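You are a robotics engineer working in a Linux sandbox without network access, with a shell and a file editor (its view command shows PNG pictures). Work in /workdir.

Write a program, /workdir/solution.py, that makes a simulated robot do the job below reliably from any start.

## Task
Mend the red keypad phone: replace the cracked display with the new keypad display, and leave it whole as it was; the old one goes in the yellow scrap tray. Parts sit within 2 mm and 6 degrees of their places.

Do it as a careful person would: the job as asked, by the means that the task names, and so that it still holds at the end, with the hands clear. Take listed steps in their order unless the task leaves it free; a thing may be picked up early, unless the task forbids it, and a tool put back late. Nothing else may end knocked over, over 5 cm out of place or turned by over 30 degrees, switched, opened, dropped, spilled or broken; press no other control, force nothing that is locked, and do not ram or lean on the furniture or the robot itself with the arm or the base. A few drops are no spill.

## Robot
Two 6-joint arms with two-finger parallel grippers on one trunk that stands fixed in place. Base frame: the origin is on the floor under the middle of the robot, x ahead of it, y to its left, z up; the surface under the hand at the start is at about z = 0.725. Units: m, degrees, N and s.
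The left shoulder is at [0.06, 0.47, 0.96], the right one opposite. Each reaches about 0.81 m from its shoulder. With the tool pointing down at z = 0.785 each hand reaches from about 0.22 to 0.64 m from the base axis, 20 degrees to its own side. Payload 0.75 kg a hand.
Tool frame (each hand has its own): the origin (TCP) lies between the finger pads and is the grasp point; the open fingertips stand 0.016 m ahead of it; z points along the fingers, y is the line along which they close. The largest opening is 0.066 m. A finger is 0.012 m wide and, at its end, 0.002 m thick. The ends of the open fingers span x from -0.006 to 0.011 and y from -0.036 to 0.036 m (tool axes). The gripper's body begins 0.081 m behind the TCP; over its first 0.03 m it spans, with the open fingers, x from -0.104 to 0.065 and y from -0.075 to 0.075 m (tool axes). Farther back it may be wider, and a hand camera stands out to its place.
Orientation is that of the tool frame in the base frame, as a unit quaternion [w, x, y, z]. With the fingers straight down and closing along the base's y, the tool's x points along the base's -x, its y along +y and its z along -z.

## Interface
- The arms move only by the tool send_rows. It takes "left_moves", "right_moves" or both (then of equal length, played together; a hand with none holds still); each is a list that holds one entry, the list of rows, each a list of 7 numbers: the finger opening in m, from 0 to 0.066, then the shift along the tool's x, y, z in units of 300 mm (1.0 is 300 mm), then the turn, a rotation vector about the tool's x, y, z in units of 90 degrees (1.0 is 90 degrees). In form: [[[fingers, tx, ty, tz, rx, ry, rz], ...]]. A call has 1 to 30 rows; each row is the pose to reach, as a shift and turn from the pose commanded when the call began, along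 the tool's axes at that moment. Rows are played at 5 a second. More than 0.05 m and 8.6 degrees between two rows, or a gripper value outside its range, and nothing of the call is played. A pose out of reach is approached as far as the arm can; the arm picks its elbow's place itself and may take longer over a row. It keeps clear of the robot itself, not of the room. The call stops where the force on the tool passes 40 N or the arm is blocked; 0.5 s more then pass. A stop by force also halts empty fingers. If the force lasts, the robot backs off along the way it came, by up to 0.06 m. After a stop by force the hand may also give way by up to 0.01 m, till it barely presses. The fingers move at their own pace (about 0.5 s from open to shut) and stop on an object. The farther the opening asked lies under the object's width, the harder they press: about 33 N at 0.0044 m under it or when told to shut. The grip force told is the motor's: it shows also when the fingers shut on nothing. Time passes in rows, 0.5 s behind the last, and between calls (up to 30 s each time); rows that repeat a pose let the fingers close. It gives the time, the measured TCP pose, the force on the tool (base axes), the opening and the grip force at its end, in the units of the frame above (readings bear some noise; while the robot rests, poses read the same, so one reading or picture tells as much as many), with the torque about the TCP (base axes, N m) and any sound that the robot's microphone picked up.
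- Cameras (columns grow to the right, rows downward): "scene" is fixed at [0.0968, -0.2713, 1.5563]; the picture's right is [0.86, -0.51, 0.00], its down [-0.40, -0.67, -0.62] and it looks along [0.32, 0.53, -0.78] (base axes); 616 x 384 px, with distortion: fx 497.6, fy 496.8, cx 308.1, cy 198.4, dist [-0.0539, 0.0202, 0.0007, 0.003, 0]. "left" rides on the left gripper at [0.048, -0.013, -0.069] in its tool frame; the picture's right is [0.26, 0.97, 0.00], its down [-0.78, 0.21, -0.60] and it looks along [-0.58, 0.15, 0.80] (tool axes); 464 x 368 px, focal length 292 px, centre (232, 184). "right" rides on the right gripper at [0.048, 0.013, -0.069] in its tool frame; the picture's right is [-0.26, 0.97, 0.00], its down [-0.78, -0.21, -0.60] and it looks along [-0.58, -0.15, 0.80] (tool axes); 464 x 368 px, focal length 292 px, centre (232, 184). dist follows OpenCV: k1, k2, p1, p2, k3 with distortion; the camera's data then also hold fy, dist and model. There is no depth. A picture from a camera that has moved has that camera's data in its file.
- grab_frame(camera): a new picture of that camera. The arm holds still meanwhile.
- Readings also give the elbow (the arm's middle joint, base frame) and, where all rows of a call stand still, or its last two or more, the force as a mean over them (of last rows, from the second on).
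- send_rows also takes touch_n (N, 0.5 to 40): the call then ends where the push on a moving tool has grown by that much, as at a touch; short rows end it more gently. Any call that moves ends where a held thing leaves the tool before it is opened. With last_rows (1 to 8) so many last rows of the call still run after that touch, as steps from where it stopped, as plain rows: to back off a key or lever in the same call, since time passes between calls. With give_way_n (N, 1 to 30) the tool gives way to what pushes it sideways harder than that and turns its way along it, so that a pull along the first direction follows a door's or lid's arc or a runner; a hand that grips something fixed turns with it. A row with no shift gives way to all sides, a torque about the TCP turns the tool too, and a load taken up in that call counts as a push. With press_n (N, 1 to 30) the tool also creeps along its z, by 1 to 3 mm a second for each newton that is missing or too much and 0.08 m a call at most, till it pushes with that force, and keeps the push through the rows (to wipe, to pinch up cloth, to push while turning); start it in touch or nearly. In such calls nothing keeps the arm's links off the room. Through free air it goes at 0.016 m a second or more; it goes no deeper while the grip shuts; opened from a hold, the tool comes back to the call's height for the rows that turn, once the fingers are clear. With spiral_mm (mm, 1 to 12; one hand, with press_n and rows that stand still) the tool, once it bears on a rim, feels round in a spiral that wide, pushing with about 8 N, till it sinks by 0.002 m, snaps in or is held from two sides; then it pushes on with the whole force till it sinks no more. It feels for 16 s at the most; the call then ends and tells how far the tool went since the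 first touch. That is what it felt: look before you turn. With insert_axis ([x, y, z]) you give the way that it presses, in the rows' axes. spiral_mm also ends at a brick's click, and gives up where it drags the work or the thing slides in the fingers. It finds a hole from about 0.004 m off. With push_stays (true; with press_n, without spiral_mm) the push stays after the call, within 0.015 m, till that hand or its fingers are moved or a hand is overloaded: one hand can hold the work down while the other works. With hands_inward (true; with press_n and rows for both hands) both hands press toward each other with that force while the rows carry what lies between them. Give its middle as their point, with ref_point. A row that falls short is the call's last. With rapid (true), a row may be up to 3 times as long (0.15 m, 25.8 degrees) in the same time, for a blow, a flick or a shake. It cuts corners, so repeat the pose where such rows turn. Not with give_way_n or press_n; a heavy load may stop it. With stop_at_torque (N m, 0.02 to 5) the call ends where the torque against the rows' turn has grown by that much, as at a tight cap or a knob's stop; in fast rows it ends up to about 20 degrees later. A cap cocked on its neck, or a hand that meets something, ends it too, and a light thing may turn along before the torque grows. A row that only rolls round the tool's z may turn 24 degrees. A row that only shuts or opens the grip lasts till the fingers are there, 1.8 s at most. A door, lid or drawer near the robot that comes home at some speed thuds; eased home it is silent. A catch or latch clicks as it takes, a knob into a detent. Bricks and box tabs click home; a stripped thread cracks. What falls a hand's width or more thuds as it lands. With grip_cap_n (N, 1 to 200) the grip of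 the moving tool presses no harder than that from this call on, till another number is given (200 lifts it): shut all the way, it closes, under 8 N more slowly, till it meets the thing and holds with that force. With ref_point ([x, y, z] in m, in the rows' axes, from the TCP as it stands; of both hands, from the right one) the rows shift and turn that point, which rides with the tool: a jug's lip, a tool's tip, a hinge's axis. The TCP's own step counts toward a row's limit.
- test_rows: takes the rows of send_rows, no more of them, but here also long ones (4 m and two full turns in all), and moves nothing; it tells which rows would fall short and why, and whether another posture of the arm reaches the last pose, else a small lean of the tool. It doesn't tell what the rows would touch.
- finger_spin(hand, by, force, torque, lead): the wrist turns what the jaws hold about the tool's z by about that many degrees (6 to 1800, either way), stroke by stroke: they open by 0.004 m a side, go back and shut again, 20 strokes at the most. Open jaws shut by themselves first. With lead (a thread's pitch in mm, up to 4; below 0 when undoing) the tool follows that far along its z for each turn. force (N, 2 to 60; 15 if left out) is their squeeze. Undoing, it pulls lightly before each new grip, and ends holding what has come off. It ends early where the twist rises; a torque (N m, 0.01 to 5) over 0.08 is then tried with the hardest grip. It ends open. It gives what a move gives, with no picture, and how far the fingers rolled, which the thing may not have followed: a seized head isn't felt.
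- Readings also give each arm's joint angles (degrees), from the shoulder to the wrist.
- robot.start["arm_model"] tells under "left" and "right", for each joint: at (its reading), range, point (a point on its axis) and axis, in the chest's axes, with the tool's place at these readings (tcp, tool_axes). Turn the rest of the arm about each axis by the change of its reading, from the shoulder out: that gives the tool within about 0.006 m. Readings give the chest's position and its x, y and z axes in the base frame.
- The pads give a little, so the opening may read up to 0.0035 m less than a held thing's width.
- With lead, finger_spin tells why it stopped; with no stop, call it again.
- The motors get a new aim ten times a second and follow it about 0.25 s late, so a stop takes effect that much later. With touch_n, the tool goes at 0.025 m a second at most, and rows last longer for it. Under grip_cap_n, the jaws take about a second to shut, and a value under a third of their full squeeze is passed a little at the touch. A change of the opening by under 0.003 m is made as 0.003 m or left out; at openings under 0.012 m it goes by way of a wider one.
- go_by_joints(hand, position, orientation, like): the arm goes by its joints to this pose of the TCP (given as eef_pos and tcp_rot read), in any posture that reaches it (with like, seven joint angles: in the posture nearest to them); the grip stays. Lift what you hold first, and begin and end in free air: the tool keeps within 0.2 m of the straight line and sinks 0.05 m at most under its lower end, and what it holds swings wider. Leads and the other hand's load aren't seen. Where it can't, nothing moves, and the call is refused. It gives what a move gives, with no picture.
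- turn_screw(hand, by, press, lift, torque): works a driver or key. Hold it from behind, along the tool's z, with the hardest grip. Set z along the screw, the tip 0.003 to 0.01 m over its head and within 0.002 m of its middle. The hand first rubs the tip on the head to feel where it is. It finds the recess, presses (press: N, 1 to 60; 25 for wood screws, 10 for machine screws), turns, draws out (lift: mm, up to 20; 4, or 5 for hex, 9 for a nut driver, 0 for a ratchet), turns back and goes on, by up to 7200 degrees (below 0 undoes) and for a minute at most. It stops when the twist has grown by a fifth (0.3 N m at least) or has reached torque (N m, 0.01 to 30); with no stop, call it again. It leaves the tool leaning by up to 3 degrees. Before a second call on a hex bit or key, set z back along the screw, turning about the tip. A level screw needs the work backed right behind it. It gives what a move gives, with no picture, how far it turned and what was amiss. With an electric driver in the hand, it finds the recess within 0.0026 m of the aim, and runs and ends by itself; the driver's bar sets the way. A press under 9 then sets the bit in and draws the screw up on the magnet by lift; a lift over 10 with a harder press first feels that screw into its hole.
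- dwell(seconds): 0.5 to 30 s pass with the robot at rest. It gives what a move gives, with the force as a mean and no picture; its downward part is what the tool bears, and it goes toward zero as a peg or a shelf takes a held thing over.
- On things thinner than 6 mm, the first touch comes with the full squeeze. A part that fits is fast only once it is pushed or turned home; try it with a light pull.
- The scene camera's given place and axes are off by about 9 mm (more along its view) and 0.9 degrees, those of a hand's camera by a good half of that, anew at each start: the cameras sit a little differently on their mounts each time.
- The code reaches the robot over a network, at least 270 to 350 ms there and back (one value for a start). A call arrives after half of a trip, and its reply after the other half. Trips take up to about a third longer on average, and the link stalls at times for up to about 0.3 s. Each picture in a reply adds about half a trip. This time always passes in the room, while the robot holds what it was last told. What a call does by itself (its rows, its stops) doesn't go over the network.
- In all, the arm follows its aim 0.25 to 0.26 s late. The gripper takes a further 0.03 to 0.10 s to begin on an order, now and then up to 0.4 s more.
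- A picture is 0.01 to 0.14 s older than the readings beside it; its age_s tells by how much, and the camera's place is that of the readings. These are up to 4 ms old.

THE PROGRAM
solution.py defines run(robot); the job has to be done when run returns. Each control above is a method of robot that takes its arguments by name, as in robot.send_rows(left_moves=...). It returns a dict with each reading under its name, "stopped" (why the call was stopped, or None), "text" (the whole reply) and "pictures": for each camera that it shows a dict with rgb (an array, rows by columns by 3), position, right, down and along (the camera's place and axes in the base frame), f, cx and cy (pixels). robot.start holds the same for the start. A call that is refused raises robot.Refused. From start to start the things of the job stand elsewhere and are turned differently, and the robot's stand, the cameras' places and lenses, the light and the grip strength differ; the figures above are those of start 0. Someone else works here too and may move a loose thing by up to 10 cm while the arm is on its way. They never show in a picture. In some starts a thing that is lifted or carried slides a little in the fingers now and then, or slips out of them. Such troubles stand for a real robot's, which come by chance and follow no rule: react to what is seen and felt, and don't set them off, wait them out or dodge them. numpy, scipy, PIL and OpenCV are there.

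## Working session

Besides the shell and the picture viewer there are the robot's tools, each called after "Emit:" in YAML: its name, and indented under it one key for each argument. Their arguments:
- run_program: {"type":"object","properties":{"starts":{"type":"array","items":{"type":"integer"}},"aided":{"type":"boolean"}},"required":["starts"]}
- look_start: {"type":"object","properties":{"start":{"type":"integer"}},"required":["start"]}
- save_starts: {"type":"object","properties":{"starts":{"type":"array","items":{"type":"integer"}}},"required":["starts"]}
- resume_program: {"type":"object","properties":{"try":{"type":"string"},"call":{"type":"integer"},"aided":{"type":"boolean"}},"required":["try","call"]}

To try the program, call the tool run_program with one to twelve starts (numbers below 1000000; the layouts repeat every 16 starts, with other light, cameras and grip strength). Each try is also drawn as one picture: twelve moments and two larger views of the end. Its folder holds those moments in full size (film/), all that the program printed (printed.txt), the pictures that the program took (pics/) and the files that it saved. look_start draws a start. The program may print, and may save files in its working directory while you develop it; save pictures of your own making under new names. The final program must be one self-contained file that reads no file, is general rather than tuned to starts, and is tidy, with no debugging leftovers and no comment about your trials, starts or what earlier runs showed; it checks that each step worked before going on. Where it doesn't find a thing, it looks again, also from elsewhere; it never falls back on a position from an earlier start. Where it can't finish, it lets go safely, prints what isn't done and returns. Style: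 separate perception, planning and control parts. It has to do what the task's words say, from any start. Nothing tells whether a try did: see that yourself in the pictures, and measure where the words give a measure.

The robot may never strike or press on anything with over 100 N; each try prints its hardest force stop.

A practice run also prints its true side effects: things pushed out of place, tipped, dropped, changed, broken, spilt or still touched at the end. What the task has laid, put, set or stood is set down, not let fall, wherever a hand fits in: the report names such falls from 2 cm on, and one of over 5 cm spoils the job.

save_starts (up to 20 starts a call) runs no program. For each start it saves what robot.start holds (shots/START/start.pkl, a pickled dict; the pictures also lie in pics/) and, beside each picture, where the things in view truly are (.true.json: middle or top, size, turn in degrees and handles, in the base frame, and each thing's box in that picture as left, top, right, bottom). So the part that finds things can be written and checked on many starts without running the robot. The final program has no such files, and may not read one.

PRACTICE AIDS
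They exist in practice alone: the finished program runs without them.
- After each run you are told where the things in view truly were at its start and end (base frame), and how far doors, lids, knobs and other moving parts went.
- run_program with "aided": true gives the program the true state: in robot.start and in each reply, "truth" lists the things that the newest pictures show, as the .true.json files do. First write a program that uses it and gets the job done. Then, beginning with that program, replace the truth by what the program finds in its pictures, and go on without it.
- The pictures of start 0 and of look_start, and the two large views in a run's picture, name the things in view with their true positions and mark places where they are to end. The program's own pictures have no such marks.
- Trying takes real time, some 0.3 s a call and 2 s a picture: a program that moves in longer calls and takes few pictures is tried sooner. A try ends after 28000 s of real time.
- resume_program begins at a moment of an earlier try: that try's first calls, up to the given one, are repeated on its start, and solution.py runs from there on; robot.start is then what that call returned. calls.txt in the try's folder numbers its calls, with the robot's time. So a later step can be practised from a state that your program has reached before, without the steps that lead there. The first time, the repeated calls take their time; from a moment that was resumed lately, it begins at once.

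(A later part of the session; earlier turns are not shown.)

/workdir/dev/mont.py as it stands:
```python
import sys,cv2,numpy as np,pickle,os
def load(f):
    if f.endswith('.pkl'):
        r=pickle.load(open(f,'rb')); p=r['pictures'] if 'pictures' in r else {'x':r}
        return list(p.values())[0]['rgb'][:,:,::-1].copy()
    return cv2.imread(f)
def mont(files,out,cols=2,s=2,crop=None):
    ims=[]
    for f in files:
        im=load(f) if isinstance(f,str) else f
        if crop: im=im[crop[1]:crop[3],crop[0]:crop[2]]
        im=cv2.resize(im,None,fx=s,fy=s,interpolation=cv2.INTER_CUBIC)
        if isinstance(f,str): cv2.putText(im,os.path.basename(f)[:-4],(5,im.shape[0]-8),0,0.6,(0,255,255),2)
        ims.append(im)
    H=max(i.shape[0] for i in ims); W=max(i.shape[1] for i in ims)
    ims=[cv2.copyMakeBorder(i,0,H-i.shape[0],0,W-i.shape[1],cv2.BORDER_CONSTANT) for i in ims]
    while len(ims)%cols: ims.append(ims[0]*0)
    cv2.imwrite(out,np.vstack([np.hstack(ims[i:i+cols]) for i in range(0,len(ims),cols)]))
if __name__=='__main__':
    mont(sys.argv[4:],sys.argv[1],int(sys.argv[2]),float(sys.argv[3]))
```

Emit:
run_program:
  starts: [16,19,21,23,27,28,30,31,38,41]

```text
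start 16: the program ran to its end; ended at 215 s after 148 calls; force stops 0; side effects: none; picture: runs/063_start16/film.png
truly, at the start (base frame, m): new keypad display middle [0.367, 0.075, 0.738], turned -90.0 degrees; grey keypad middle [0.342, 0.17, 0.763], turned -90.0 degrees; keypad phone body middle [0.37, 0.17, 0.753], turned -90.0 degrees; steel display bezel middle [0.391, 0.17, 0.76], turned -90.0 degrees; red front cover middle [0.37, 0.17, 0.76], turned -90.0 degrees; cracked display middle [0.391, 0.17, 0.758], turned -90.0 degrees; scrap top [0.37, -0.01, 0.733], turned -90.0 degrees; phone vice middle [0.37, 0.17, 0.742], turned -90.0 degrees; green repair mat middle [0.37, 0.17, 0.73], turned -90.0 degrees; spare battery middle [0.55, 0.265, 0.727], turned -84.0 degrees; yellow scrap tray middle [0.37, -0.01, 0.74], turned -90.0 degrees; spare battery middle [0.562, 0.18, 0.727], turned -93.0 degrees; yellow cleaning sponge middle [0.665, 0.215, 0.733]; charger switch middle [0.525, -0.15, 0.747], turned to -12.0 degrees (shut -12.0, open 12.0); spare battery middle [0.574, 0.095, 0.727], turned -88.0 degrees; red screwdriver middle [0.57, 0.013, 0.732], turned -86.0 degrees
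truly, at the end (base frame, m): new keypad display middle [0.368, 0.075, 0.738], turned -90.0 degrees; white key board middle [0.373, 0.243, 0.732], turned -90.0 degrees; grey keypad middle [0.373, 0.243, 0.736], turned -90.0 degrees; keypad phone body middle [0.37, 0.17, 0.753], turned -90.0 degrees; steel display bezel middle [0.37, 0.378, 0.731], turned -90.0 degrees; red front cover middle [0.368, 0.314, 0.733], turned -90.0 degrees; cracked display middle [0.387, 0.12, 0.74], turned -100.0 degrees; phone vice middle [0.37, 0.17, 0.742], turned -90.0 degrees; green repair mat middle [0.37, 0.17, 0.73], turned -90.0 degrees; heat knob middle [0.563, -0.457, 0.761], turned to 0.0 degrees (shut 0.0, open 120.0); spare battery middle [0.55, 0.265, 0.727], turned -84.0 degrees; spare battery middle [0.562, 0.18, 0.727], turned -93.0 degrees; battery charger middle [0.57, -0.12, 0.737], turned -90.0 degrees; stand rest middle [0.653, 0.592, 0.764], turned to 0.0 degrees (shut -15.0, open 30.0); yellow cleaning sponge middle [0.665, 0.215, 0.733]; yellow scrap tray middle [0.37, -0.01, 0.74], turned -90.0 degrees
truly, parts that move: charger switch turns from -12 (shut) to 12 (open) degrees: -12 at the start, -12 to -12 on the way, -12 at the end; heat knob turns from 0 (shut) to 120 (open) degrees: 0 at the start, 0 to 0 on the way, 0 at the end; stand rest turns from -15 (shut) to 30 (open) degrees: 0 at the start, 0 to 0 on the way, 0 at the end
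trouble: a move ended early (stopped in row 5 (left hand): the held thing left the tool; the commanded pose is now the measured one)
trouble: the cracked display is not where it was expected
trouble: the cracked display is not where it was expected
trouble: the cracked display is not where it was expected
trouble: the cracked display is not where it was expected
trouble: the cracked display is not where it was expected
not done: lay the cracked display in the scrap tray
not done: fit the new display
not done: fit the bezel
not done: fit the keypad with the key board
not done: fit the cover

start 19: the program ran to its end; ended at 449 s after 311 calls; force stops 0; side effects: none; picture: runs/063_start19/film.png
truly, at the start (base frame, m): new keypad display middle [0.367, 0.075, 0.738], turned -90.0 degrees; grey keypad middle [0.342, 0.17, 0.763], turned -90.0 degrees; keypad phone body middle [0.37, 0.17, 0.753], turned -90.0 degrees; steel display bezel middle [0.391, 0.17, 0.76], turned -90.0 degrees; red front cover middle [0.37, 0.17, 0.76], turned -90.0 degrees; cracked display middle [0.391, 0.17, 0.758], turned -90.0 degrees; scrap top [0.345, -0.014, 0.733], turned -102.0 degrees; yellow scrap tray middle [0.345, -0.014, 0.74], turned -102.0 degrees; phone vice middle [0.37, 0.17, 0.742], turned -90.0 degrees; green repair mat middle [0.37, 0.17, 0.73], turned -90.0 degrees; charger switch middle [0.525, -0.15, 0.747], turned to -12.0 degrees (shut -12.0, open 12.0); red screwdriver middle [0.57, 0.013, 0.732], turned -86.0 degrees; battery charger middle [0.57, -0.12, 0.737], turned -90.0 degrees; spare battery middle [0.574, 0.095, 0.727], turned -88.0 degrees; spare battery middle [0.55, 0.265, 0.727], turned -84.0 degrees; spare battery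 middle [0.562, 0.18, 0.727], turned -93.0 degrees
truly, at the end (base frame, m): new keypad display middle [0.391, 0.17, 0.758], turned -90.0 degrees; grey keypad middle [0.342, 0.17, 0.763], turned -90.0 degrees; keypad phone body middle [0.37, 0.17, 0.753], turned -90.0 degrees; steel display bezel middle [0.392, 0.17, 0.76], turned -90.0 degrees; red front cover middle [0.37, 0.17, 0.76], turned -90.0 degrees; cracked display middle [0.346, -0.017, 0.735], turned -6.0 degrees; scrap top [0.345, -0.014, 0.733], turned -102.0 degrees; phone vice middle [0.37, 0.17, 0.742], turned -90.0 degrees; heat knob middle [0.563, -0.457, 0.761], turned to 0.0 degrees (shut 0.0, open 120.0); green repair mat middle [0.37, 0.17, 0.73], turned -90.0 degrees; spare battery middle [0.55, 0.265, 0.727], turned -84.0 degrees; charger switch middle [0.525, -0.15, 0.747], turned to -12.0 degrees (shut -12.0, open 12.0); spare battery middle [0.562, 0.18, 0.727], turned -93.0 degrees; battery charger middle [0.57, -0.12, 0.737], turned -90.0 degrees; stand rest middle [0.653, 0.592, 0.764], turned to 0.0 degrees (shut -15.0, open 30.0); yellow cleaning sponge middle [0.665, 0.215, 0.733]
truly, parts that move: charger switch turns from -12 (shut) to 12 (open) degrees: -12 at the start, -12 to -12 on the way, -12 at the end; heat knob turns from 0 (shut) to 120 (open) degrees: 0 at the start, 0 to 0 on the way, 0 at the end; stand rest turns from -15 (shut) to 30 (open) degrees: 0 at the start, 0 to 0 on the way, 0 at the end
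trouble: a move ended early (stopped in row 6 (left hand): the held thing left the tool; the commanded pose is now the measured one)

start 21: the program ran to its end; ended at 447 s after 307 calls; force stops 0; side effects: none; picture: runs/063_start21/film.png
truly, at the start (base frame, m): new keypad display middle [0.368, 0.025, 0.738], turned -90.0 degrees; grey keypad middle [0.343, 0.12, 0.763], turned -90.0 degrees; keypad phone body middle [0.37, 0.12, 0.753], turned -90.0 degrees; steel display bezel middle [0.392, 0.12, 0.76], turned -90.0 degrees; red front cover middle [0.37, 0.12, 0.76], turned -90.0 degrees; cracked display middle [0.392, 0.12, 0.758], turned -90.0 degrees; scrap top [0.37, -0.06, 0.733], turned -90.0 degrees; phone vice middle [0.37, 0.12, 0.742], turned -90.0 degrees; green repair mat middle [0.37, 0.12, 0.73], turned -90.0 degrees; yellow scrap tray middle [0.37, -0.06, 0.74], turned -90.0 degrees; spare battery middle [0.55, 0.215, 0.727], turned -84.0 degrees; spare battery middle [0.562, 0.13, 0.727], turned -93.0 degrees; spare battery middle [0.574, 0.045, 0.727], turned -88.0 degrees; charger switch middle [0.525, -0.2, 0.747], turned to -12.0 degrees (shut -12.0, open 12.0); red screwdriver middle [0.57, -0.037, 0.732], turned -86.0 degrees; yellow cleaning sponge middle [0.665, 0.165, 0.733]
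truly, at the end (base frame, m): new keypad display middle [0.391, 0.12, 0.758], turned -90.0 degrees; grey keypad middle [0.343, 0.12, 0.763], turned -90.0 degrees; keypad phone body middle [0.37, 0.12, 0.753], turned -90.0 degrees; steel display bezel middle [0.392, 0.12, 0.76], turned -91.0 degrees; red front cover middle [0.37, 0.12, 0.76], turned -90.0 degrees; cracked display middle [0.372, -0.061, 0.735], turned -138.0 degrees; scrap top [0.37, -0.06, 0.733], turned -90.0 degrees; heat knob middle [0.563, -0.507, 0.761], turned to 0.0 degrees (shut 0.0, open 120.0); charger switch middle [0.525, -0.2, 0.747], turned to -12.0 degrees (shut -12.0, open 12.0); phone vice middle [0.37, 0.12, 0.742], turned -90.0 degrees; green repair mat middle [0.37, 0.12, 0.73], turned -90.0 degrees; spare battery middle [0.55, 0.215, 0.727], turned -84.0 degrees; battery charger middle [0.57, -0.17, 0.737], turned -90.0 degrees; yellow scrap tray middle [0.37, -0.06, 0.74], turned -90.0 degrees; stand rest middle [0.653, 0.542, 0.764], turned to 0.0 degrees (shut -15.0, open 30.0); spare battery middle [0.562, 0.13, 0.727], turned -93.0 degrees
truly, parts that move: charger switch turns from -12 (shut) to 12 (open) degrees: -12 at the start, -12 to -12 on the way, -12 at the end; stand rest turns from -15 (shut) to 30 (open) degrees: 0 at the start, 0 to 0 on the way, 0 at the end; heat knob turns from 0 (shut) to 120 (open) degrees: 0 at the start, 0 to 0 on the way, 0 at the end

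start 23: the program ran to its end; ended at 407 s after 282 calls; force stops 0; side effects: none; picture: runs/063_start23/film.png
truly, at the start (base frame, m): new keypad display middle [0.368, 0.075, 0.738], turned -90.0 degrees; grey keypad middle [0.343, 0.17, 0.763], turned -90.0 degrees; keypad phone body middle [0.37, 0.17, 0.753], turned -90.0 degrees; steel display bezel middle [0.392, 0.17, 0.76], turned -90.0 degrees; red front cover middle [0.37, 0.17, 0.76], turned -90.0 degrees; cracked display middle [0.392, 0.17, 0.758], turned -90.0 degrees; scrap top [0.37, -0.01, 0.733], turned -90.0 degrees; phone vice middle [0.37, 0.17, 0.742], turned -90.0 degrees; green repair mat middle [0.37, 0.17, 0.73], turned -90.0 degrees; yellow scrap tray middle [0.37, -0.01, 0.74], turned -90.0 degrees; spare battery middle [0.55, 0.265, 0.727], turned -84.0 degrees; spare battery middle [0.562, 0.18, 0.727], turned -93.0 degrees; spare battery middle [0.574, 0.095, 0.727], turned -88.0 degrees; yellow cleaning sponge middle [0.665, 0.215, 0.733]; charger switch middle [0.525, -0.15, 0.747], turned to -12.0 degrees (shut -12.0, open 12.0); red screwdriver middle [0.57, 0.013, 0.732], turned -86.0 degrees
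truly, at the end (base frame, m): new keypad display middle [0.392, 0.17, 0.758], turned -90.0 degrees; grey keypad middle [0.342, 0.17, 0.763], turned -90.0 degrees; keypad phone body middle [0.37, 0.17, 0.753], turned -90.0 degrees; steel display bezel middle [0.392, 0.17, 0.76], turned -90.0 degrees; red front cover middle [0.37, 0.17, 0.76], turned -90.0 degrees; cracked display middle [0.371, -0.011, 0.735], turned -138.0 degrees; scrap top [0.37, -0.01, 0.733], turned -90.0 degrees; phone vice middle [0.37, 0.17, 0.742], turned -90.0 degrees; heat knob middle [0.563, -0.457, 0.761], turned to 0.0 degrees (shut 0.0, open 120.0); green repair mat middle [0.37, 0.17, 0.73], turned -90.0 degrees; spare battery middle [0.55, 0.265, 0.727], turned -84.0 degrees; spare battery middle [0.562, 0.18, 0.727], turned -93.0 degrees; battery charger middle [0.57, -0.12, 0.737], turned -90.0 degrees; stand rest middle [0.653, 0.592, 0.764], turned to 0.0 degrees (shut -15.0, open 30.0); yellow cleaning sponge middle [0.665, 0.215, 0.733]; spare battery middle [0.574, 0.095, 0.727], turned -88.0 degrees
truly, parts that move: charger switch turns from -12 (shut) to 12 (open) degrees: -12 at the start, -12 to -12 on the way, -12 at the end; heat knob turns from 0 (shut) to 120 (open) degrees: 0 at the start, 0 to 0 on the way, 0 at the end; stand rest turns from -15 (shut) to 30 (open) degrees: 0 at the start, 0 to 0 on the way, 0 at the end

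start 27: the program ran to its end; ended at 418 s after 295 calls; force stops 0; side effects: none; picture: runs/063_start27/film.png
truly, at the start (base frame, m): new keypad display middle [0.418, 0.025, 0.738], turned -90.0 degrees; grey keypad middle [0.393, 0.12, 0.763], turned -90.0 degrees; keypad phone body middle [0.42, 0.12, 0.753], turned -90.0 degrees; steel display bezel middle [0.442, 0.12, 0.76], turned -90.0 degrees; red front cover middle [0.42, 0.12, 0.76], turned -90.0 degrees; cracked display middle [0.442, 0.12, 0.758], turned -90.0 degrees; scrap top [0.42, -0.06, 0.733], turned -90.0 degrees; yellow scrap tray middle [0.42, -0.06, 0.74], turned -90.0 degrees; spare battery middle [0.6, 0.215, 0.727], turned -84.0 degrees; phone vice middle [0.42, 0.12, 0.742], turned -90.0 degrees; green repair mat middle [0.42, 0.12, 0.73], turned -90.0 degrees; spare battery middle [0.612, 0.13, 0.727], turned -93.0 degrees; stand rest middle [0.703, 0.542, 0.764], turned to 0.0 degrees (shut -15.0, open 30.0); charger switch middle [0.575, -0.2, 0.747], turned to -12.0 degrees (shut -12.0, open 12.0); red screwdriver middle [0.62, -0.037, 0.732], turned -86.0 degrees; yellow cleaning sponge middle [0.715, 0.165, 0.733]
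truly, at the end (base frame, m): new keypad display middle [0.441, 0.12, 0.758], turned -90.0 degrees; grey keypad middle [0.392, 0.12, 0.763], turned -90.0 degrees; steel display bezel middle [0.441, 0.12, 0.76], turned -90.0 degrees; red front cover middle [0.42, 0.12, 0.76], turned -90.0 degrees; phone vice middle [0.42, 0.12, 0.742], turned -90.0 degrees; green repair mat middle [0.42, 0.12, 0.73], turned -90.0 degrees; heat knob middle [0.613, -0.507, 0.761], turned to 0.0 degrees (shut 0.0, open 120.0); spare battery middle [0.6, 0.215, 0.727], turned -84.0 degrees; yellow scrap tray middle [0.42, -0.06, 0.74], turned -90.0 degrees; battery charger middle [0.62, -0.17, 0.737], turned -90.0 degrees; spare battery middle [0.612, 0.13, 0.727], turned -93.0 degrees
truly, parts that move: stand rest turns from -15 (shut) to 30 (open) degrees: 0 at the start, 0 to 0 on the way, 0 at the end; charger switch turns from -12 (shut) to 12 (open) degrees: -12 at the start, -12 to -12 on the way, -12 at the end; heat knob turns from 0 (shut) to 120 (open) degrees: 0 at the start, 0 to 0 on the way, 0 at the end

start 28: the program ran to its end; ended at 415 s after 283 calls; force stops 0; side effects: none; picture: runs/063_start28/film.png
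truly, at the start (base frame, m): new keypad display middle [0.417, 0.075, 0.738], turned -90.0 degrees; grey keypad middle [0.392, 0.17, 0.763], turned -90.0 degrees; keypad phone body middle [0.42, 0.17, 0.753], turned -90.0 degrees; steel display bezel middle [0.441, 0.17, 0.76], turned -90.0 degrees; red front cover middle [0.42, 0.17, 0.76], turned -90.0 degrees; cracked display middle [0.441, 0.17, 0.758], turned -90.0 degrees; scrap top [0.42, -0.01, 0.733], turned -90.0 degrees; yellow scrap tray middle [0.42, -0.01, 0.74], turned -90.0 degrees; phone vice middle [0.42, 0.17, 0.742], turned -90.0 degrees; green repair mat middle [0.42, 0.17, 0.73], turned -90.0 degrees; charger switch middle [0.575, -0.15, 0.747], turned to -12.0 degrees (shut -12.0, open 12.0); red screwdriver middle [0.62, 0.013, 0.732], turned -86.0 degrees; battery charger middle [0.62, -0.12, 0.737], turned -90.0 degrees; spare battery middle [0.624, 0.095, 0.727], turned -88.0 degrees; spare battery middle [0.6, 0.265, 0.727], turned -84.0 degrees; spare battery middle [0.612, 0.18, 0.727], turned -93.0 degrees
truly, at the end (base frame, m): new keypad display middle [0.441, 0.17, 0.758], turned -90.0 degrees; grey keypad middle [0.392, 0.17, 0.763], turned -90.0 degrees; keypad phone body middle [0.42, 0.17, 0.753], turned -90.0 degrees; steel display bezel middle [0.441, 0.17, 0.76], turned -90.0 degrees; red front cover middle [0.42, 0.17, 0.76], turned -90.0 degrees; phone vice middle [0.42, 0.17, 0.742], turned -90.0 degrees; green repair mat middle [0.42, 0.17, 0.73], turned -90.0 degrees; heat knob middle [0.613, -0.457, 0.761], turned to 0.0 degrees (shut 0.0, open 120.0); spare battery middle [0.6, 0.265, 0.727], turned -84.0 degrees; charger switch middle [0.575, -0.15, 0.747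], turned to -12.0 degrees (shut -12.0, open 12.0); spare battery middle [0.612, 0.18, 0.727], turned -93.0 degrees
truly, parts that move: charger switch turns from -12 (shut) to 12 (open) degrees: -12 at the start, -12 to -12 on the way, -12 at the end; heat knob turns from 0 (shut) to 120 (open) degrees: 0 at the start, 0 to 0 on the way, 0 at the end; stand rest turns from -15 (shut) to 30 (open) degrees: 0 at the start, 0 to 0 on the way, 0 at the end

start 30: the program ran to its end; ended at 932 s after 682 calls; force stops 0; side effects: none; picture: runs/063_start30/film.png
truly, at the start (base frame, m): new keypad display middle [0.467, -0.025, 0.738], turned -90.0 degrees; grey keypad middle [0.443, 0.07, 0.763], turned -90.0 degrees; keypad phone body middle [0.47, 0.07, 0.753], turned -90.0 degrees; steel display bezel middle [0.492, 0.07, 0.76], turned -90.0 degrees; red front cover middle [0.47, 0.07, 0.76], turned -90.0 degrees; cracked display middle [0.492, 0.07, 0.758], turned -90.0 degrees; scrap top [0.47, -0.11, 0.733], turned -90.0 degrees; phone vice middle [0.47, 0.07, 0.742], turned -90.0 degrees; green repair mat middle [0.47, 0.07, 0.73], turned -90.0 degrees; yellow scrap tray middle [0.47, -0.11, 0.74], turned -90.0 degrees
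truly, at the end (base frame, m): white key board middle [0.462, 0.15, 0.732], turned -90.0 degrees; grey keypad middle [0.461, 0.15, 0.736], turned -90.0 degrees; keypad phone body middle [0.471, 0.069, 0.753], turned -90.0 degrees; steel display bezel middle [0.48, 0.187, 0.739], turned -94.0 degrees; red front cover middle [0.472, 0.212, 0.733], turned -90.0 degrees; yellow scrap tray middle [0.471, -0.111, 0.74], turned -90.0 degrees; charger switch middle [0.625, -0.25, 0.747], turned to -12.0 degrees (shut -12.0, open 12.0); phone vice middle [0.471, 0.069, 0.742], turned -90.0 degrees; green repair mat middle [0.471, 0.069, 0.73], turned -90.0 degrees; heat knob middle [0.663, -0.557, 0.761], turned to 0.0 degrees (shut 0.0, open 120.0); battery charger middle [0.67, -0.22, 0.737], turned -90.0 degrees
truly, parts that move: charger switch turns from -12 (shut) to 12 (open) degrees: -12 at the start, -12 to -12 on the way, -12 at the end; stand rest turns from -15 (shut) to 30 (open) degrees: 0 at the start, 0 to 0 on the way, 0 at the end; heat knob turns from 0 (shut) to 120 (open) degrees: 0 at the start, 0 to 0 on the way, 0 at the end
trouble: a move ended early (stopped in row 7 (left hand): the held thing left the tool; the commanded pose is now the measured one)
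trouble: the bezel is not where it was expected
trouble: the fingers do not get round the bezel
trouble: the fingers do not get round the bezel
trouble: the fingers do not get round the bezel
trouble: the fingers do not get round the bezel
not done: fit the bezel
not done: fit the keypad with the key board
not done: fit the cover

start 31: the program ran to its end; ended at 447 s after 320 calls; force stops 0; side effects: none; picture: runs/063_start31/film.png
truly, at the start (base frame, m): new keypad display middle [0.467, -0.025, 0.738], turned -90.0 degrees; grey keypad middle [0.443, 0.07, 0.763], turned -90.0 degrees; keypad phone body middle [0.47, 0.07, 0.753], turned -90.0 degrees; red front cover middle [0.47, 0.07, 0.76], turned -90.0 degrees; cracked display middle [0.492, 0.07, 0.758], turned -90.0 degrees; scrap top [0.47, -0.11, 0.733], turned -90.0 degrees; phone vice middle [0.47, 0.07, 0.742], turned -90.0 degrees; green repair mat middle [0.47, 0.07, 0.73], turned -90.0 degrees; spare battery middle [0.65, 0.165, 0.727], turned -84.0 degrees; yellow scrap tray middle [0.47, -0.11, 0.74], turned -90.0 degrees; spare battery middle [0.662, 0.08, 0.727], turned -93.0 degrees; stand rest middle [0.753, 0.492, 0.764], turned to 0.0 degrees (shut -15.0, open 30.0); yellow cleaning sponge middle [0.765, 0.115, 0.733]; spare battery middle [0.674, -0.005, 0.727], turned -88.0 degrees; charger switch middle [0.625, -0.25, 0.747], turned to -12.0 degrees (shut -12.0, open 12.0); red screwdriver middle [0.67, -0.087, 0.732], turned -86.0 degrees
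truly, at the end (base frame, m): new keypad display middle [0.491, 0.07, 0.758], turned -90.0 degrees; grey keypad middle [0.442, 0.07, 0.763], turned -90.0 degrees; keypad phone body middle [0.469, 0.07, 0.753], turned -90.0 degrees; steel display bezel middle [0.491, 0.07, 0.76], turned -90.0 degrees; red front cover middle [0.469, 0.07, 0.76], turned -90.0 degrees; cracked display middle [0.474, -0.112, 0.735], turned -138.0 degrees; scrap top [0.47, -0.11, 0.733], turned -90.0 degrees; yellow scrap tray middle [0.47, -0.11, 0.74], turned -90.0 degrees; charger switch middle [0.625, -0.25, 0.747], turned to -12.0 degrees (shut -12.0, open 12.0); phone vice middle [0.469, 0.07, 0.742], turned -90.0 degrees; green repair mat middle [0.47, 0.07, 0.73], turned -90.0 degrees; heat knob middle [0.663, -0.557, 0.761], turned to 0.0 degrees (shut 0.0, open 120.0); battery charger middle [0.67, -0.22, 0.737], turned -90.0 degrees
truly, parts that move: stand rest turns from -15 (shut) to 30 (open) degrees: 0 at the start, 0 to 0 on the way, 0 at the end; charger switch turns from -12 (shut) to 12 (open) degrees: -12 at the start, -12 to -12 on the way, -12 at the end; heat knob turns from 0 (shut) to 120 (open) degrees: 0 at the start, 0 to 0 on the way, 0 at the end

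start 38: the program ran to its end; ended at 579 s after 412 calls; force stops 0; side effects: none; picture: runs/063_start38/film.png
truly, at the start (base frame, m): new keypad display middle [0.417, -0.025, 0.738], turned -90.0 degrees; grey keypad middle [0.392, 0.07, 0.763], turned -90.0 degrees; keypad phone body middle [0.42, 0.07, 0.753], turned -90.0 degrees; steel display bezel middle [0.441, 0.07, 0.76], turned -90.0 degrees; red front cover middle [0.42, 0.07, 0.76], turned -90.0 degrees; cracked display middle [0.441, 0.07, 0.758], turned -90.0 degrees; scrap top [0.325, -0.052, 0.733], turned 5.0 degrees; yellow scrap tray middle [0.325, -0.052, 0.74], turned 5.0 degrees; phone vice middle [0.42, 0.07, 0.742], turned -90.0 degrees; green repair mat middle [0.42, 0.07, 0.73], turned -90.0 degrees; spare battery middle [0.6, 0.165, 0.727], turned -84.0 degrees; red screwdriver middle [0.62, -0.087, 0.732], turned -86.0 degrees; charger switch middle [0.575, -0.25, 0.747], turned to -12.0 degrees (shut -12.0, open 12.0); spare battery middle [0.612, 0.08, 0.727], turned -93.0 degrees; spare battery middle [0.624, -0.005, 0.727], turned -88.0 degrees; battery charger middle [0.62, -0.22, 0.737], turned -90.0 degrees
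truly, at the end (base frame, m): new keypad display middle [0.441, 0.07, 0.758], turned -90.0 degrees; grey keypad middle [0.392, 0.07, 0.763], turned -90.0 degrees; keypad phone body middle [0.42, 0.07, 0.753], turned -90.0 degrees; steel display bezel middle [0.441, 0.07, 0.76], turned -91.0 degrees; red front cover middle [0.42, 0.07, 0.76], turned -90.0 degrees; cracked display middle [0.324, -0.055, 0.735], turned -6.0 degrees; charger switch middle [0.575, -0.25, 0.747], turned to -12.0 degrees (shut -12.0, open 12.0); heat knob middle [0.613, -0.557, 0.761], turned to 0.0 degrees (shut 0.0, open 120.0); phone vice middle [0.42, 0.07, 0.742], turned -90.0 degrees; green repair mat middle [0.42, 0.07, 0.73], turned -90.0 degrees; battery charger middle [0.62, -0.22, 0.737], turned -90.0 degrees; yellow scrap tray middle [0.325, -0.052, 0.74], turned 5.0 degrees; spare battery middle [0.6, 0.165, 0.727], turned -84.0 degrees; stand rest middle [0.703, 0.492, 0.764], turned to 0.0 degrees (shut -15.0, open 30.0)
truly, parts that move: charger switch turns from -12 (shut) to 12 (open) degrees: -12 at the start, -12 to -12 on the way, -12 at the end; heat knob turns from 0 (shut) to 120 (open) degrees: 0 at the start, 0 to 0 on the way, 0 at the end; stand rest turns from -15 (shut) to 30 (open) degrees: 0 at the start, 0 to 0 on the way, 0 at the end
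trouble: a move ended early (stopped in row 3 (left hand): the held thing left the tool; the commanded pose is now the measured one)
trouble: a move ended early (stopped in row 6 (left hand): the held thing left the tool; the commanded pose is now the measured one)

start 41: the program ran to its end; ended at 597 s after 408 calls; force stops 0; side effects: none; picture: runs/063_start41/film.png
truly, at the start (base frame, m): new keypad display middle [0.467, -0.125, 0.738], turned -90.0 degrees; grey keypad middle [0.442, -0.03, 0.763], turned -90.0 degrees; keypad phone body middle [0.47, -0.03, 0.753], turned -90.0 degrees; steel display bezel middle [0.491, -0.03, 0.76], turned -90.0 degrees; red front cover middle [0.47, -0.03, 0.76], turned -90.0 degrees; cracked display middle [0.491, -0.03, 0.758], turned -90.0 degrees; scrap top [0.47, -0.21, 0.733], turned -90.0 degrees; yellow scrap tray middle [0.47, -0.21, 0.74], turned -90.0 degrees; phone vice middle [0.47, -0.03, 0.742], turned -90.0 degrees; charger switch middle [0.625, -0.35, 0.747], turned to -12.0 degrees (shut -12.0, open 12.0); green repair mat middle [0.47, -0.03, 0.73], turned -90.0 degrees; red screwdriver middle [0.67, -0.187, 0.732], turned -86.0 degrees; battery charger middle [0.67, -0.32, 0.737], turned -90.0 degrees
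truly, at the end (base frame, m): new keypad display middle [0.492, -0.029, 0.758], turned -90.0 degrees; grey keypad middle [0.443, -0.029, 0.763], turned -90.0 degrees; keypad phone body middle [0.47, -0.029, 0.753], turned -90.0 degrees; steel display bezel middle [0.492, -0.029, 0.76], turned -90.0 degrees; red front cover middle [0.47, -0.029, 0.76], turned -90.0 degrees; cracked display middle [0.473, -0.207, 0.735], turned -174.0 degrees; scrap top [0.471, -0.21, 0.733], turned -90.0 degrees; yellow scrap tray middle [0.471, -0.21, 0.74], turned -90.0 degrees; charger switch middle [0.625, -0.35, 0.747], turned to -12.0 degrees (shut -12.0, open 12.0); battery charger middle [0.67, -0.32, 0.737], turned -90.0 degrees; phone vice middle [0.47, -0.029, 0.742], turned -90.0 degrees; red screwdriver middle [0.67, -0.187, 0.732], turned -86.0 degrees
truly, parts that move: charger switch turns from -12 (shut) to 12 (open) degrees: -12 at the start, -12 to -12 on the way, -12 at the end
```

```bash
cd /workdir; for s in 16 30; do echo == $s; grep -n -B12 -A25 "TROUBLE a move" runs/063_start$s/log.txt | cut -c1-260; done
```

```text
== 16
83-        travel [-2.04 -1.13  1.15  0.15 -0.05  0.01]
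84-    v023 cracked off [-0.14  0.2   0.11 -0.14  0.02  0.15] 0.98 183 / 1.00 262 dpred [ 0.99 -0.49  0.18]
85-        settle 0 [-0.42 -0.77 -0.39 -0.07  0.13 -0.02]
86-    v024 cracked off [-0.08  0.2   0.16  0.08 -0.02  0.08] 0.97 182 / 0.99 255 dpred [-0.72  0.69  0.19]
87-        settle 0 [ 0.91 -0.34  0.01 -0.14 -0.18 -0.15]
88-    v025 cracked off [-0.1   0.2   0.12  0.04  0.02  0.11] 0.98 183 / 0.99 255 dpred [ 0.07 -0.31 -0.17]
89-        before [ 0.99 -0.65  2.94 -0.15 -9.23 -0.17]
90-        lift [ 0.72 -0.73 14.02 -0.1  -0.23 -0.13] [ 2.2 -2.  -1.2]
91-    v026 cracked off [ 0.58 -0.05 14.32 -0.48 -0.09 -0.18] 0.81 120 / 0.98 172 dpred [-0.09  0.44 -0.09]
92-        grasp [ 0.18  0.05  2.83  0.56 -9.06 -0.03] op 35.1 F [ 2.2 -2.  -1.2]
93-        rise [ 0.29  0.42  1.33  0.12  0.   -0.11]
94-      TEXT ['stopped in row 5 (left hand): the held thing left the tool; the commanded pose is now the measured one']
95:TROUBLE a move ended early (stopped in row 5 (left hand): the held thing left the tool; the commanded pose is now the measured one)
96-STEP 6 scrap cracked display call 114 t 161.5
97-        rise [ 0.83 -0.58 -1.59 -0.04 -0.11  0.33]
98-USE left
99-        travel [-0.03 -0.08 -0.36 -0.1  -0.09 -0.4 ]
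100-   bench [ 0.18  0.13 -0.03  0.11 -0.07  0.03] 0.93 360 [93, 93, 334, 334, 334]
101-        travel [-1.03 -0.85  0.27 -0.09  0.12 -0.37]
102-   spot v028 cracked display 0.6 [(array([  0., -95.,   7.,  -0.,   0.,  -0.]), '1.00 1.00'), (array([  2., -95.,   7.,   1.,   0., 180.]), '0.76 0.76'), (array([ 20., -49.,  11.,   0.,   0.,  -8.]), '0.75 0.75'), (array([ 20., -49.,  13.,   0.,  -0.,  -9.
103-PICK cracked display left 9 cost 0.0 left spare [151, 66] clear [51, 26]
104-        travel [ 0.24  2.23  0.84  0.1  -0.11  0.51]
105-    v029 cracked NOT SEEN
106-TROUBLE the cracked display is not where it was expected
107-STEP 7 scrap cracked display call 122 t 173.7
108-USE left
109-        travel [ 1.21 -0.98 -1.17  0.11  0.1  -0.17]
110-   bench [ 0.1   0.1   0.    0.06 -0.06  0.04] 0.93 359 [94, 94, 333, 333, 333]
111-        travel [-0.64  0.64 -0.82 -0.03  0.28  0.31]
112-   spot v031 cracked display 0.6 [(array([  0., -95.,   7.,  -0.,   1.,  -0.]), '1.00 1.00'), (array([  1., -95.,   6.,   1.,   0., 180.]), '0.76 0.76'), (array([ 19., -49.,   8.,   0.,   1.,  -8.]), '0.74 0.74'), (array([ 21., -49.,   8.,   1.,  -0., 172.
113-PICK cracked display left 9 cost 0.0 left spare [148, 65] clear [50, 26]
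114-        travel [ 0.05  0.22  0.15  0.08 -0.06  0.37]
115-    v032 cracked NOT SEEN
116-TROUBLE the cracked display is not where it was expected
117-STEP 8 scrap cracked display call 128 t 182.6
118-USE left
119-        travel [ 0.15 -1.35 -0.96  0.05  0.05 -0.11]
120-   bench [-0.08 -0.09 -0.05 -0.01  0.16  0.03] 0.93 358 [91, 91, 331, 331, 331]
== 30
144-    v042 bezel at [  0.12 203.95   0.53   0.63  -1.57   0.05] 0.92 226
145-    v043 bezel at [ -0.23 203.07   0.52   0.78  -1.48   0.23] 0.91 223
146-        settle 0 [-0.96 -1.38 -0.38 -0.13  0.11 -0.33]
147-    v044 bezel at [  0.22 203.96   0.19   0.75  -1.19  -0.05] 0.92 227
148-        settle 0 [ 0.01 -0.21  0.17 -0.12 -0.13 -0.17]
149-    v045 bezel at [  0.55 204.17   0.07   0.75  -1.14   0.01] 0.91 223
150-        before [ -0.28  -0.39   1.87  -0.89 -13.99  -0.12]
151-        lift [ 0.15 -0.62 13.2  -0.22 -0.   -0.02] [ 0.2  0.3 -0.3]
152-    v046 bezel at [  0.71 203.83  14.19   0.96  -0.57  -0.28] 0.90 195
153-        grasp [ -0.01   0.01   1.53  -0.94 -14.57   0.08] op 40.9 F [ 0.2  0.3 -0.3]
154-        rise [-0.41 -0.45 -0.03 -0.06  0.1  -0.22]
155-      TEXT ['stopped in row 7 (left hand): the held thing left the tool; the commanded pose is now the measured one']
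156:TROUBLE a move ended early (stopped in row 7 (left hand): the held thing left the tool; the commanded pose is now the measured one)
157-STEP 8 fit bezel call 200 t 300.7
158-        rise [ 0.22 -0.82 -2.71  0.09  0.11  0.25]
159-USE left
160-        travel [-3.2  -0.74 -0.39  0.09  0.17 -0.37]
161-   bench [-0.49 -0.57  0.03  0.01  0.16  0.07] 0.99 377 [126, 126, 374, 374, 374]
162-        travel [ 2.23  2.02 -1.56 -0.07  0.19 -0.07]
163-   spot v048 bezel 0.6 []
164-   spot v048 bezel 0.75 [(array([ 12., 112.,   9.,   0.,  -0.,  -0.]), '0.93 0.93'), (array([ 13., 112.,   8.,   0.,  -1., 180.]), '0.74 0.74')]
165-PICK bezel left 15 cost 1.0 left spare [141, 57, 49] clear [142, 154, 158]
166-        travel [-0.7  -0.23  2.44  0.14 -0.01  0.09]
167-      PLAIN
168-    v049 bezel at [ 11.88 111.74   8.07   1.57  -0.04  -0.31] 0.80 197
169-      PLAIN
170-    v050 bezel at [ 11.7  112.02   7.61   2.21  -0.    -0.31] 0.85 208
171-        settle 0 [-0.69  1.13 -0.28  0.13  0.12  0.07]
172-    v051 bezel at [ 11.96 112.1    8.11   2.26  -0.21  -0.22] 0.72 176
173-        settle 0 [ 1.17 -0.61  1.69 -0.12 -0.34  0.06]
174-        settle 1 [ 1.18 -0.72  1.54 -0.09  0.02 -0.16]
175-        settle 2 [ 1.03 -0.97  1.77 -0.35 -0.22  0.03]
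176-        settle 3 [ 1.04 -0.82  1.97 -0.11 -0.23 -0.05]
177-        settle 4 [-0.09 -0.13  1.56  0.24 -0.1  -0.01]
178-        settle 5 [ 0.22  0.31  1.56  0.33 -0.11  0.12]
179-        settle 6 [-0.46  0.49  1.72 -0.26  0.13  0.27]
180-        settle 7 [-0.2   0.15  1.65 -0.22 -0.1  -0.07]
181-    v052 bezel at [ 11.97 111.99   8.29   2.42  -0.15  -0.22] 0.65 161
```

```bash
cd /workdir; ls runs/063_start16/ | head -60 | tr '\n' ' '; python3 dev/mont.py tmp/m.png 2 1 runs/063_start16/v028.jpg runs/063_start16/v029.jpg runs/063_start30/v048.jpg runs/063_start30/v052.jpg; for s in 19 38; do echo == $s; grep -n -B6 -A12 "TROUBLE a move" runs/063_start$s/log.txt | cut -c1-200; done
```

```text
calls.txt film film.png log.txt pics printed.txt s0.state s1.state s10.state s2.state s3.state s4.state s5.state s6.state s7.state s8.state s9.state solution.py v001.jpg v001.pkl v002.jpg v002.pkl v003.jpg v003.pkl v004.jpg v004.pkl v005.jpg v005.pkl v006.jpg v006.pkl v007.jpg v007.pkl v008.jpg v008.pkl v009.jpg v009.pkl v010.jpg v010.pkl v011.jpg v011.pkl v012.jpg v012.pkl v013.jpg v013.pkl v014.jpg v014.pkl v015.jpg v015.pkl v016.jpg v016.pkl v017.jpg v017.pkl v018.jpg v018.pkl v019.jpg v019.pkl v020.jpg v020.pkl v021.jpg v021.pkl == 19
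145-    v045 bezel at [ -2.07 203.52   1.04   0.36  -0.43   0.27] 0.93 230
146-        before [-0.37 -0.16  0.98 -0.54 -8.34 -0.01]
147-        lift [-0.41 -0.86 12.27 -0.22  0.18 -0.26] [ 0.5 -0.4 -0.5]
148-    v046 bezel at [ -2.51 204.44  13.91  -0.11  -0.08   0.45] 0.98 213
149-        grasp [ 0.14 -0.01  0.46  0.21 -8.66 -0.45] op 40.9 F [ 0.5 -0.4 -0.5]
150-      TEXT ['stopped in row 6 (left hand): the held thing left the tool; the commanded pose is now the measured one']
151:TROUBLE a move ended early (stopped in row 6 (left hand): the held thing left the tool; the commanded pose is now the measured one)
152-STEP 8 fit bezel call 185 t 263.6
153-        rise [-0.33  0.29 -1.48  0.08  0.13 -0.11]
154-USE left
155-        travel [0.05 1.21 0.24 0.17 0.21 0.09]
156-   bench [ 0.78  0.22 -0.01  0.26 -0.28  0.04] 1.00 366 [129, 129, 366, 366, 366]
157-        travel [ 1.67 -0.09  0.82 -0.07  0.04  0.01]
158-   spot v048 bezel 0.6 [(array([ -3., 203.,   1.,   0.,   0.,   0.]), '1.00 1.00'), (array([  -2.,  203.,    0.,    0.,   -0., -180.]), '0.72 0.72')]
159-PICK bezel left 9 cost 0.0 left spare [327, 191, 183] clear [25, 51, 56]
160-        travel [-1.29 -1.06 -0.81  0.04 -0.19  0.2 ]
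161-    v049 bezel at [ -2.84 203.5    0.2    0.35  -0.26   0.32] 1.00 246
162-    v050 bezel at [ -2.38 203.44   0.42   0.33  -0.21   0.24] 1.00 245
163-        settle 0 [ 0.32  0.41  0.08 -0.01  0.22  0.36]
== 38
88-        settle 2 [-1.47  0.08  1.89  0.02  0.17 -0.05]
89-        settle 3 [ 0.74 -0.95 -1.58 -0.1  -0.17  0.07]
90-        settle 4 [ 0.4   0.21  0.12  0.13 -0.06 -0.06]
91-    v025 cracked off [ 0.09 -0.    0.29 -0.19  0.14 -0.04] 0.96 180 / 0.97 241 dpred [-0.74  0.16 -0.21]
92-        before [ 0.55  0.4   2.85  0.36  5.77 -0.12]
93-      TEXT ['stopped in row 3 (left hand): the held thing left the tool; the commanded pose is now the measured one']
94:TROUBLE a move ended early (stopped in row 3 (left hand): the held thing left the tool; the commanded pose is now the measured one)
95-STEP 6 scrap cracked display call 119 t 165.5
96-        rise [ 0.07  0.19 -1.23  0.   -0.    0.02]
97-        travel [-0.84  0.73 -1.55  0.4   0.04  0.01]
98-        settle 0 [ 1.93 -0.42  1.22 -0.18 -0.17 -0.08]
99-        down [ 0.05 -1.02  0.62 -0.18 -0.17  0.02] [ 0.5 -1.3 -0.1]
100-        rise [ 0.67 -0.53 -0.48 -0.01 -0.35 -0.1 ]
101-USE left
102-        travel [-0.25 -0.58  0.46 -0.05  0.14 -0.17]
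103-   bench [-0.5  -0.11  0.16  0.37  0.03 -0.05] 1.00 399 [139, 184, 397, 399, 399]
104-        travel [ 1.24  2.75  0.73  0.08 -0.05  0.22]
105-   spot v027 cracked display 0.6 [(array([27., -1., 28., -0.,  1., -0.]), '0.83 0.83'), (array([28., -1., 30.,  0.,  0., -0.]), '0.84 0.84'), (array([ 29.,  -1.,  29.,   0.,  -0., 180.]), '0.64 0.
106-PICK cracked display left -6 cost 15.8 left spare [30, 33] clear [143, 31]
--
176-        before [ 0.17  0.46  1.15 -0.17 -8.75  0.2 ]
177-        lift [ 0.93  0.36 14.35  0.03 -0.13 -0.1 ] [ 0.7 -0.5 -0.1]
178-    v051 bezel at [  4.2  202.22  14.61  -0.12  -0.64  -0.2 ] 0.99 211
179-        grasp [ 0.29 -0.01  1.03  0.04 -8.77  0.13] op 40.9 F [ 0.7 -0.5 -0.1]
180-        rise [ 0.83 -0.99 -0.66 -0.06 -0.03 -0.09]
181-      TEXT ['stopped in row 6 (left hand): the held thing left the tool; the commanded pose is now the measured one']
182:TROUBLE a move ended early (stopped in row 6 (left hand): the held thing left the tool; the commanded pose is now the measured one)
183-STEP 9 fit bezel call 237 t 331.0
184-        rise [-1.61  0.58 -1.32  0.13  0.44  0.14]
185-USE left
186-        travel [-2.    0.68 -0.97  0.27  0.08 -0.36]
187-   bench [-0.94  0.92 -0.94  0.22  0.05  0.03] 1.00 397 [129, 167, 397, 397, 397]
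188-        travel [ 0.67  0.51 -0.74 -0.11 -0.22  0.25]
189-   spot v053 bezel 0.6 [(array([  27.,  132.,    9.,   -1.,    1., -180.]), '0.63 0.62')]
190-   spot v053 bezel 0.75 [(array([ 13., 132.,   9.,   0.,   0.,   0.]), '1.00 0.96'), (array([  14.,  132.,    9.,    0.,   -0., -180.]), '0.71 0.68'), (array([  27.,  132.,    9.,   -1.,   -0., -1
191-PICK bezel left 9 cost 0.0 left spare [172, 74, 67] clear [104, 113, 118]
192-        travel [ 0.3   0.53 -0.74 -0.03 -0.07  0.22]
193-      PLAIN
194-    v054 bezel at [ 13.28 132.09   8.65   0.19  -0.14   0.45] 1.00 245
```

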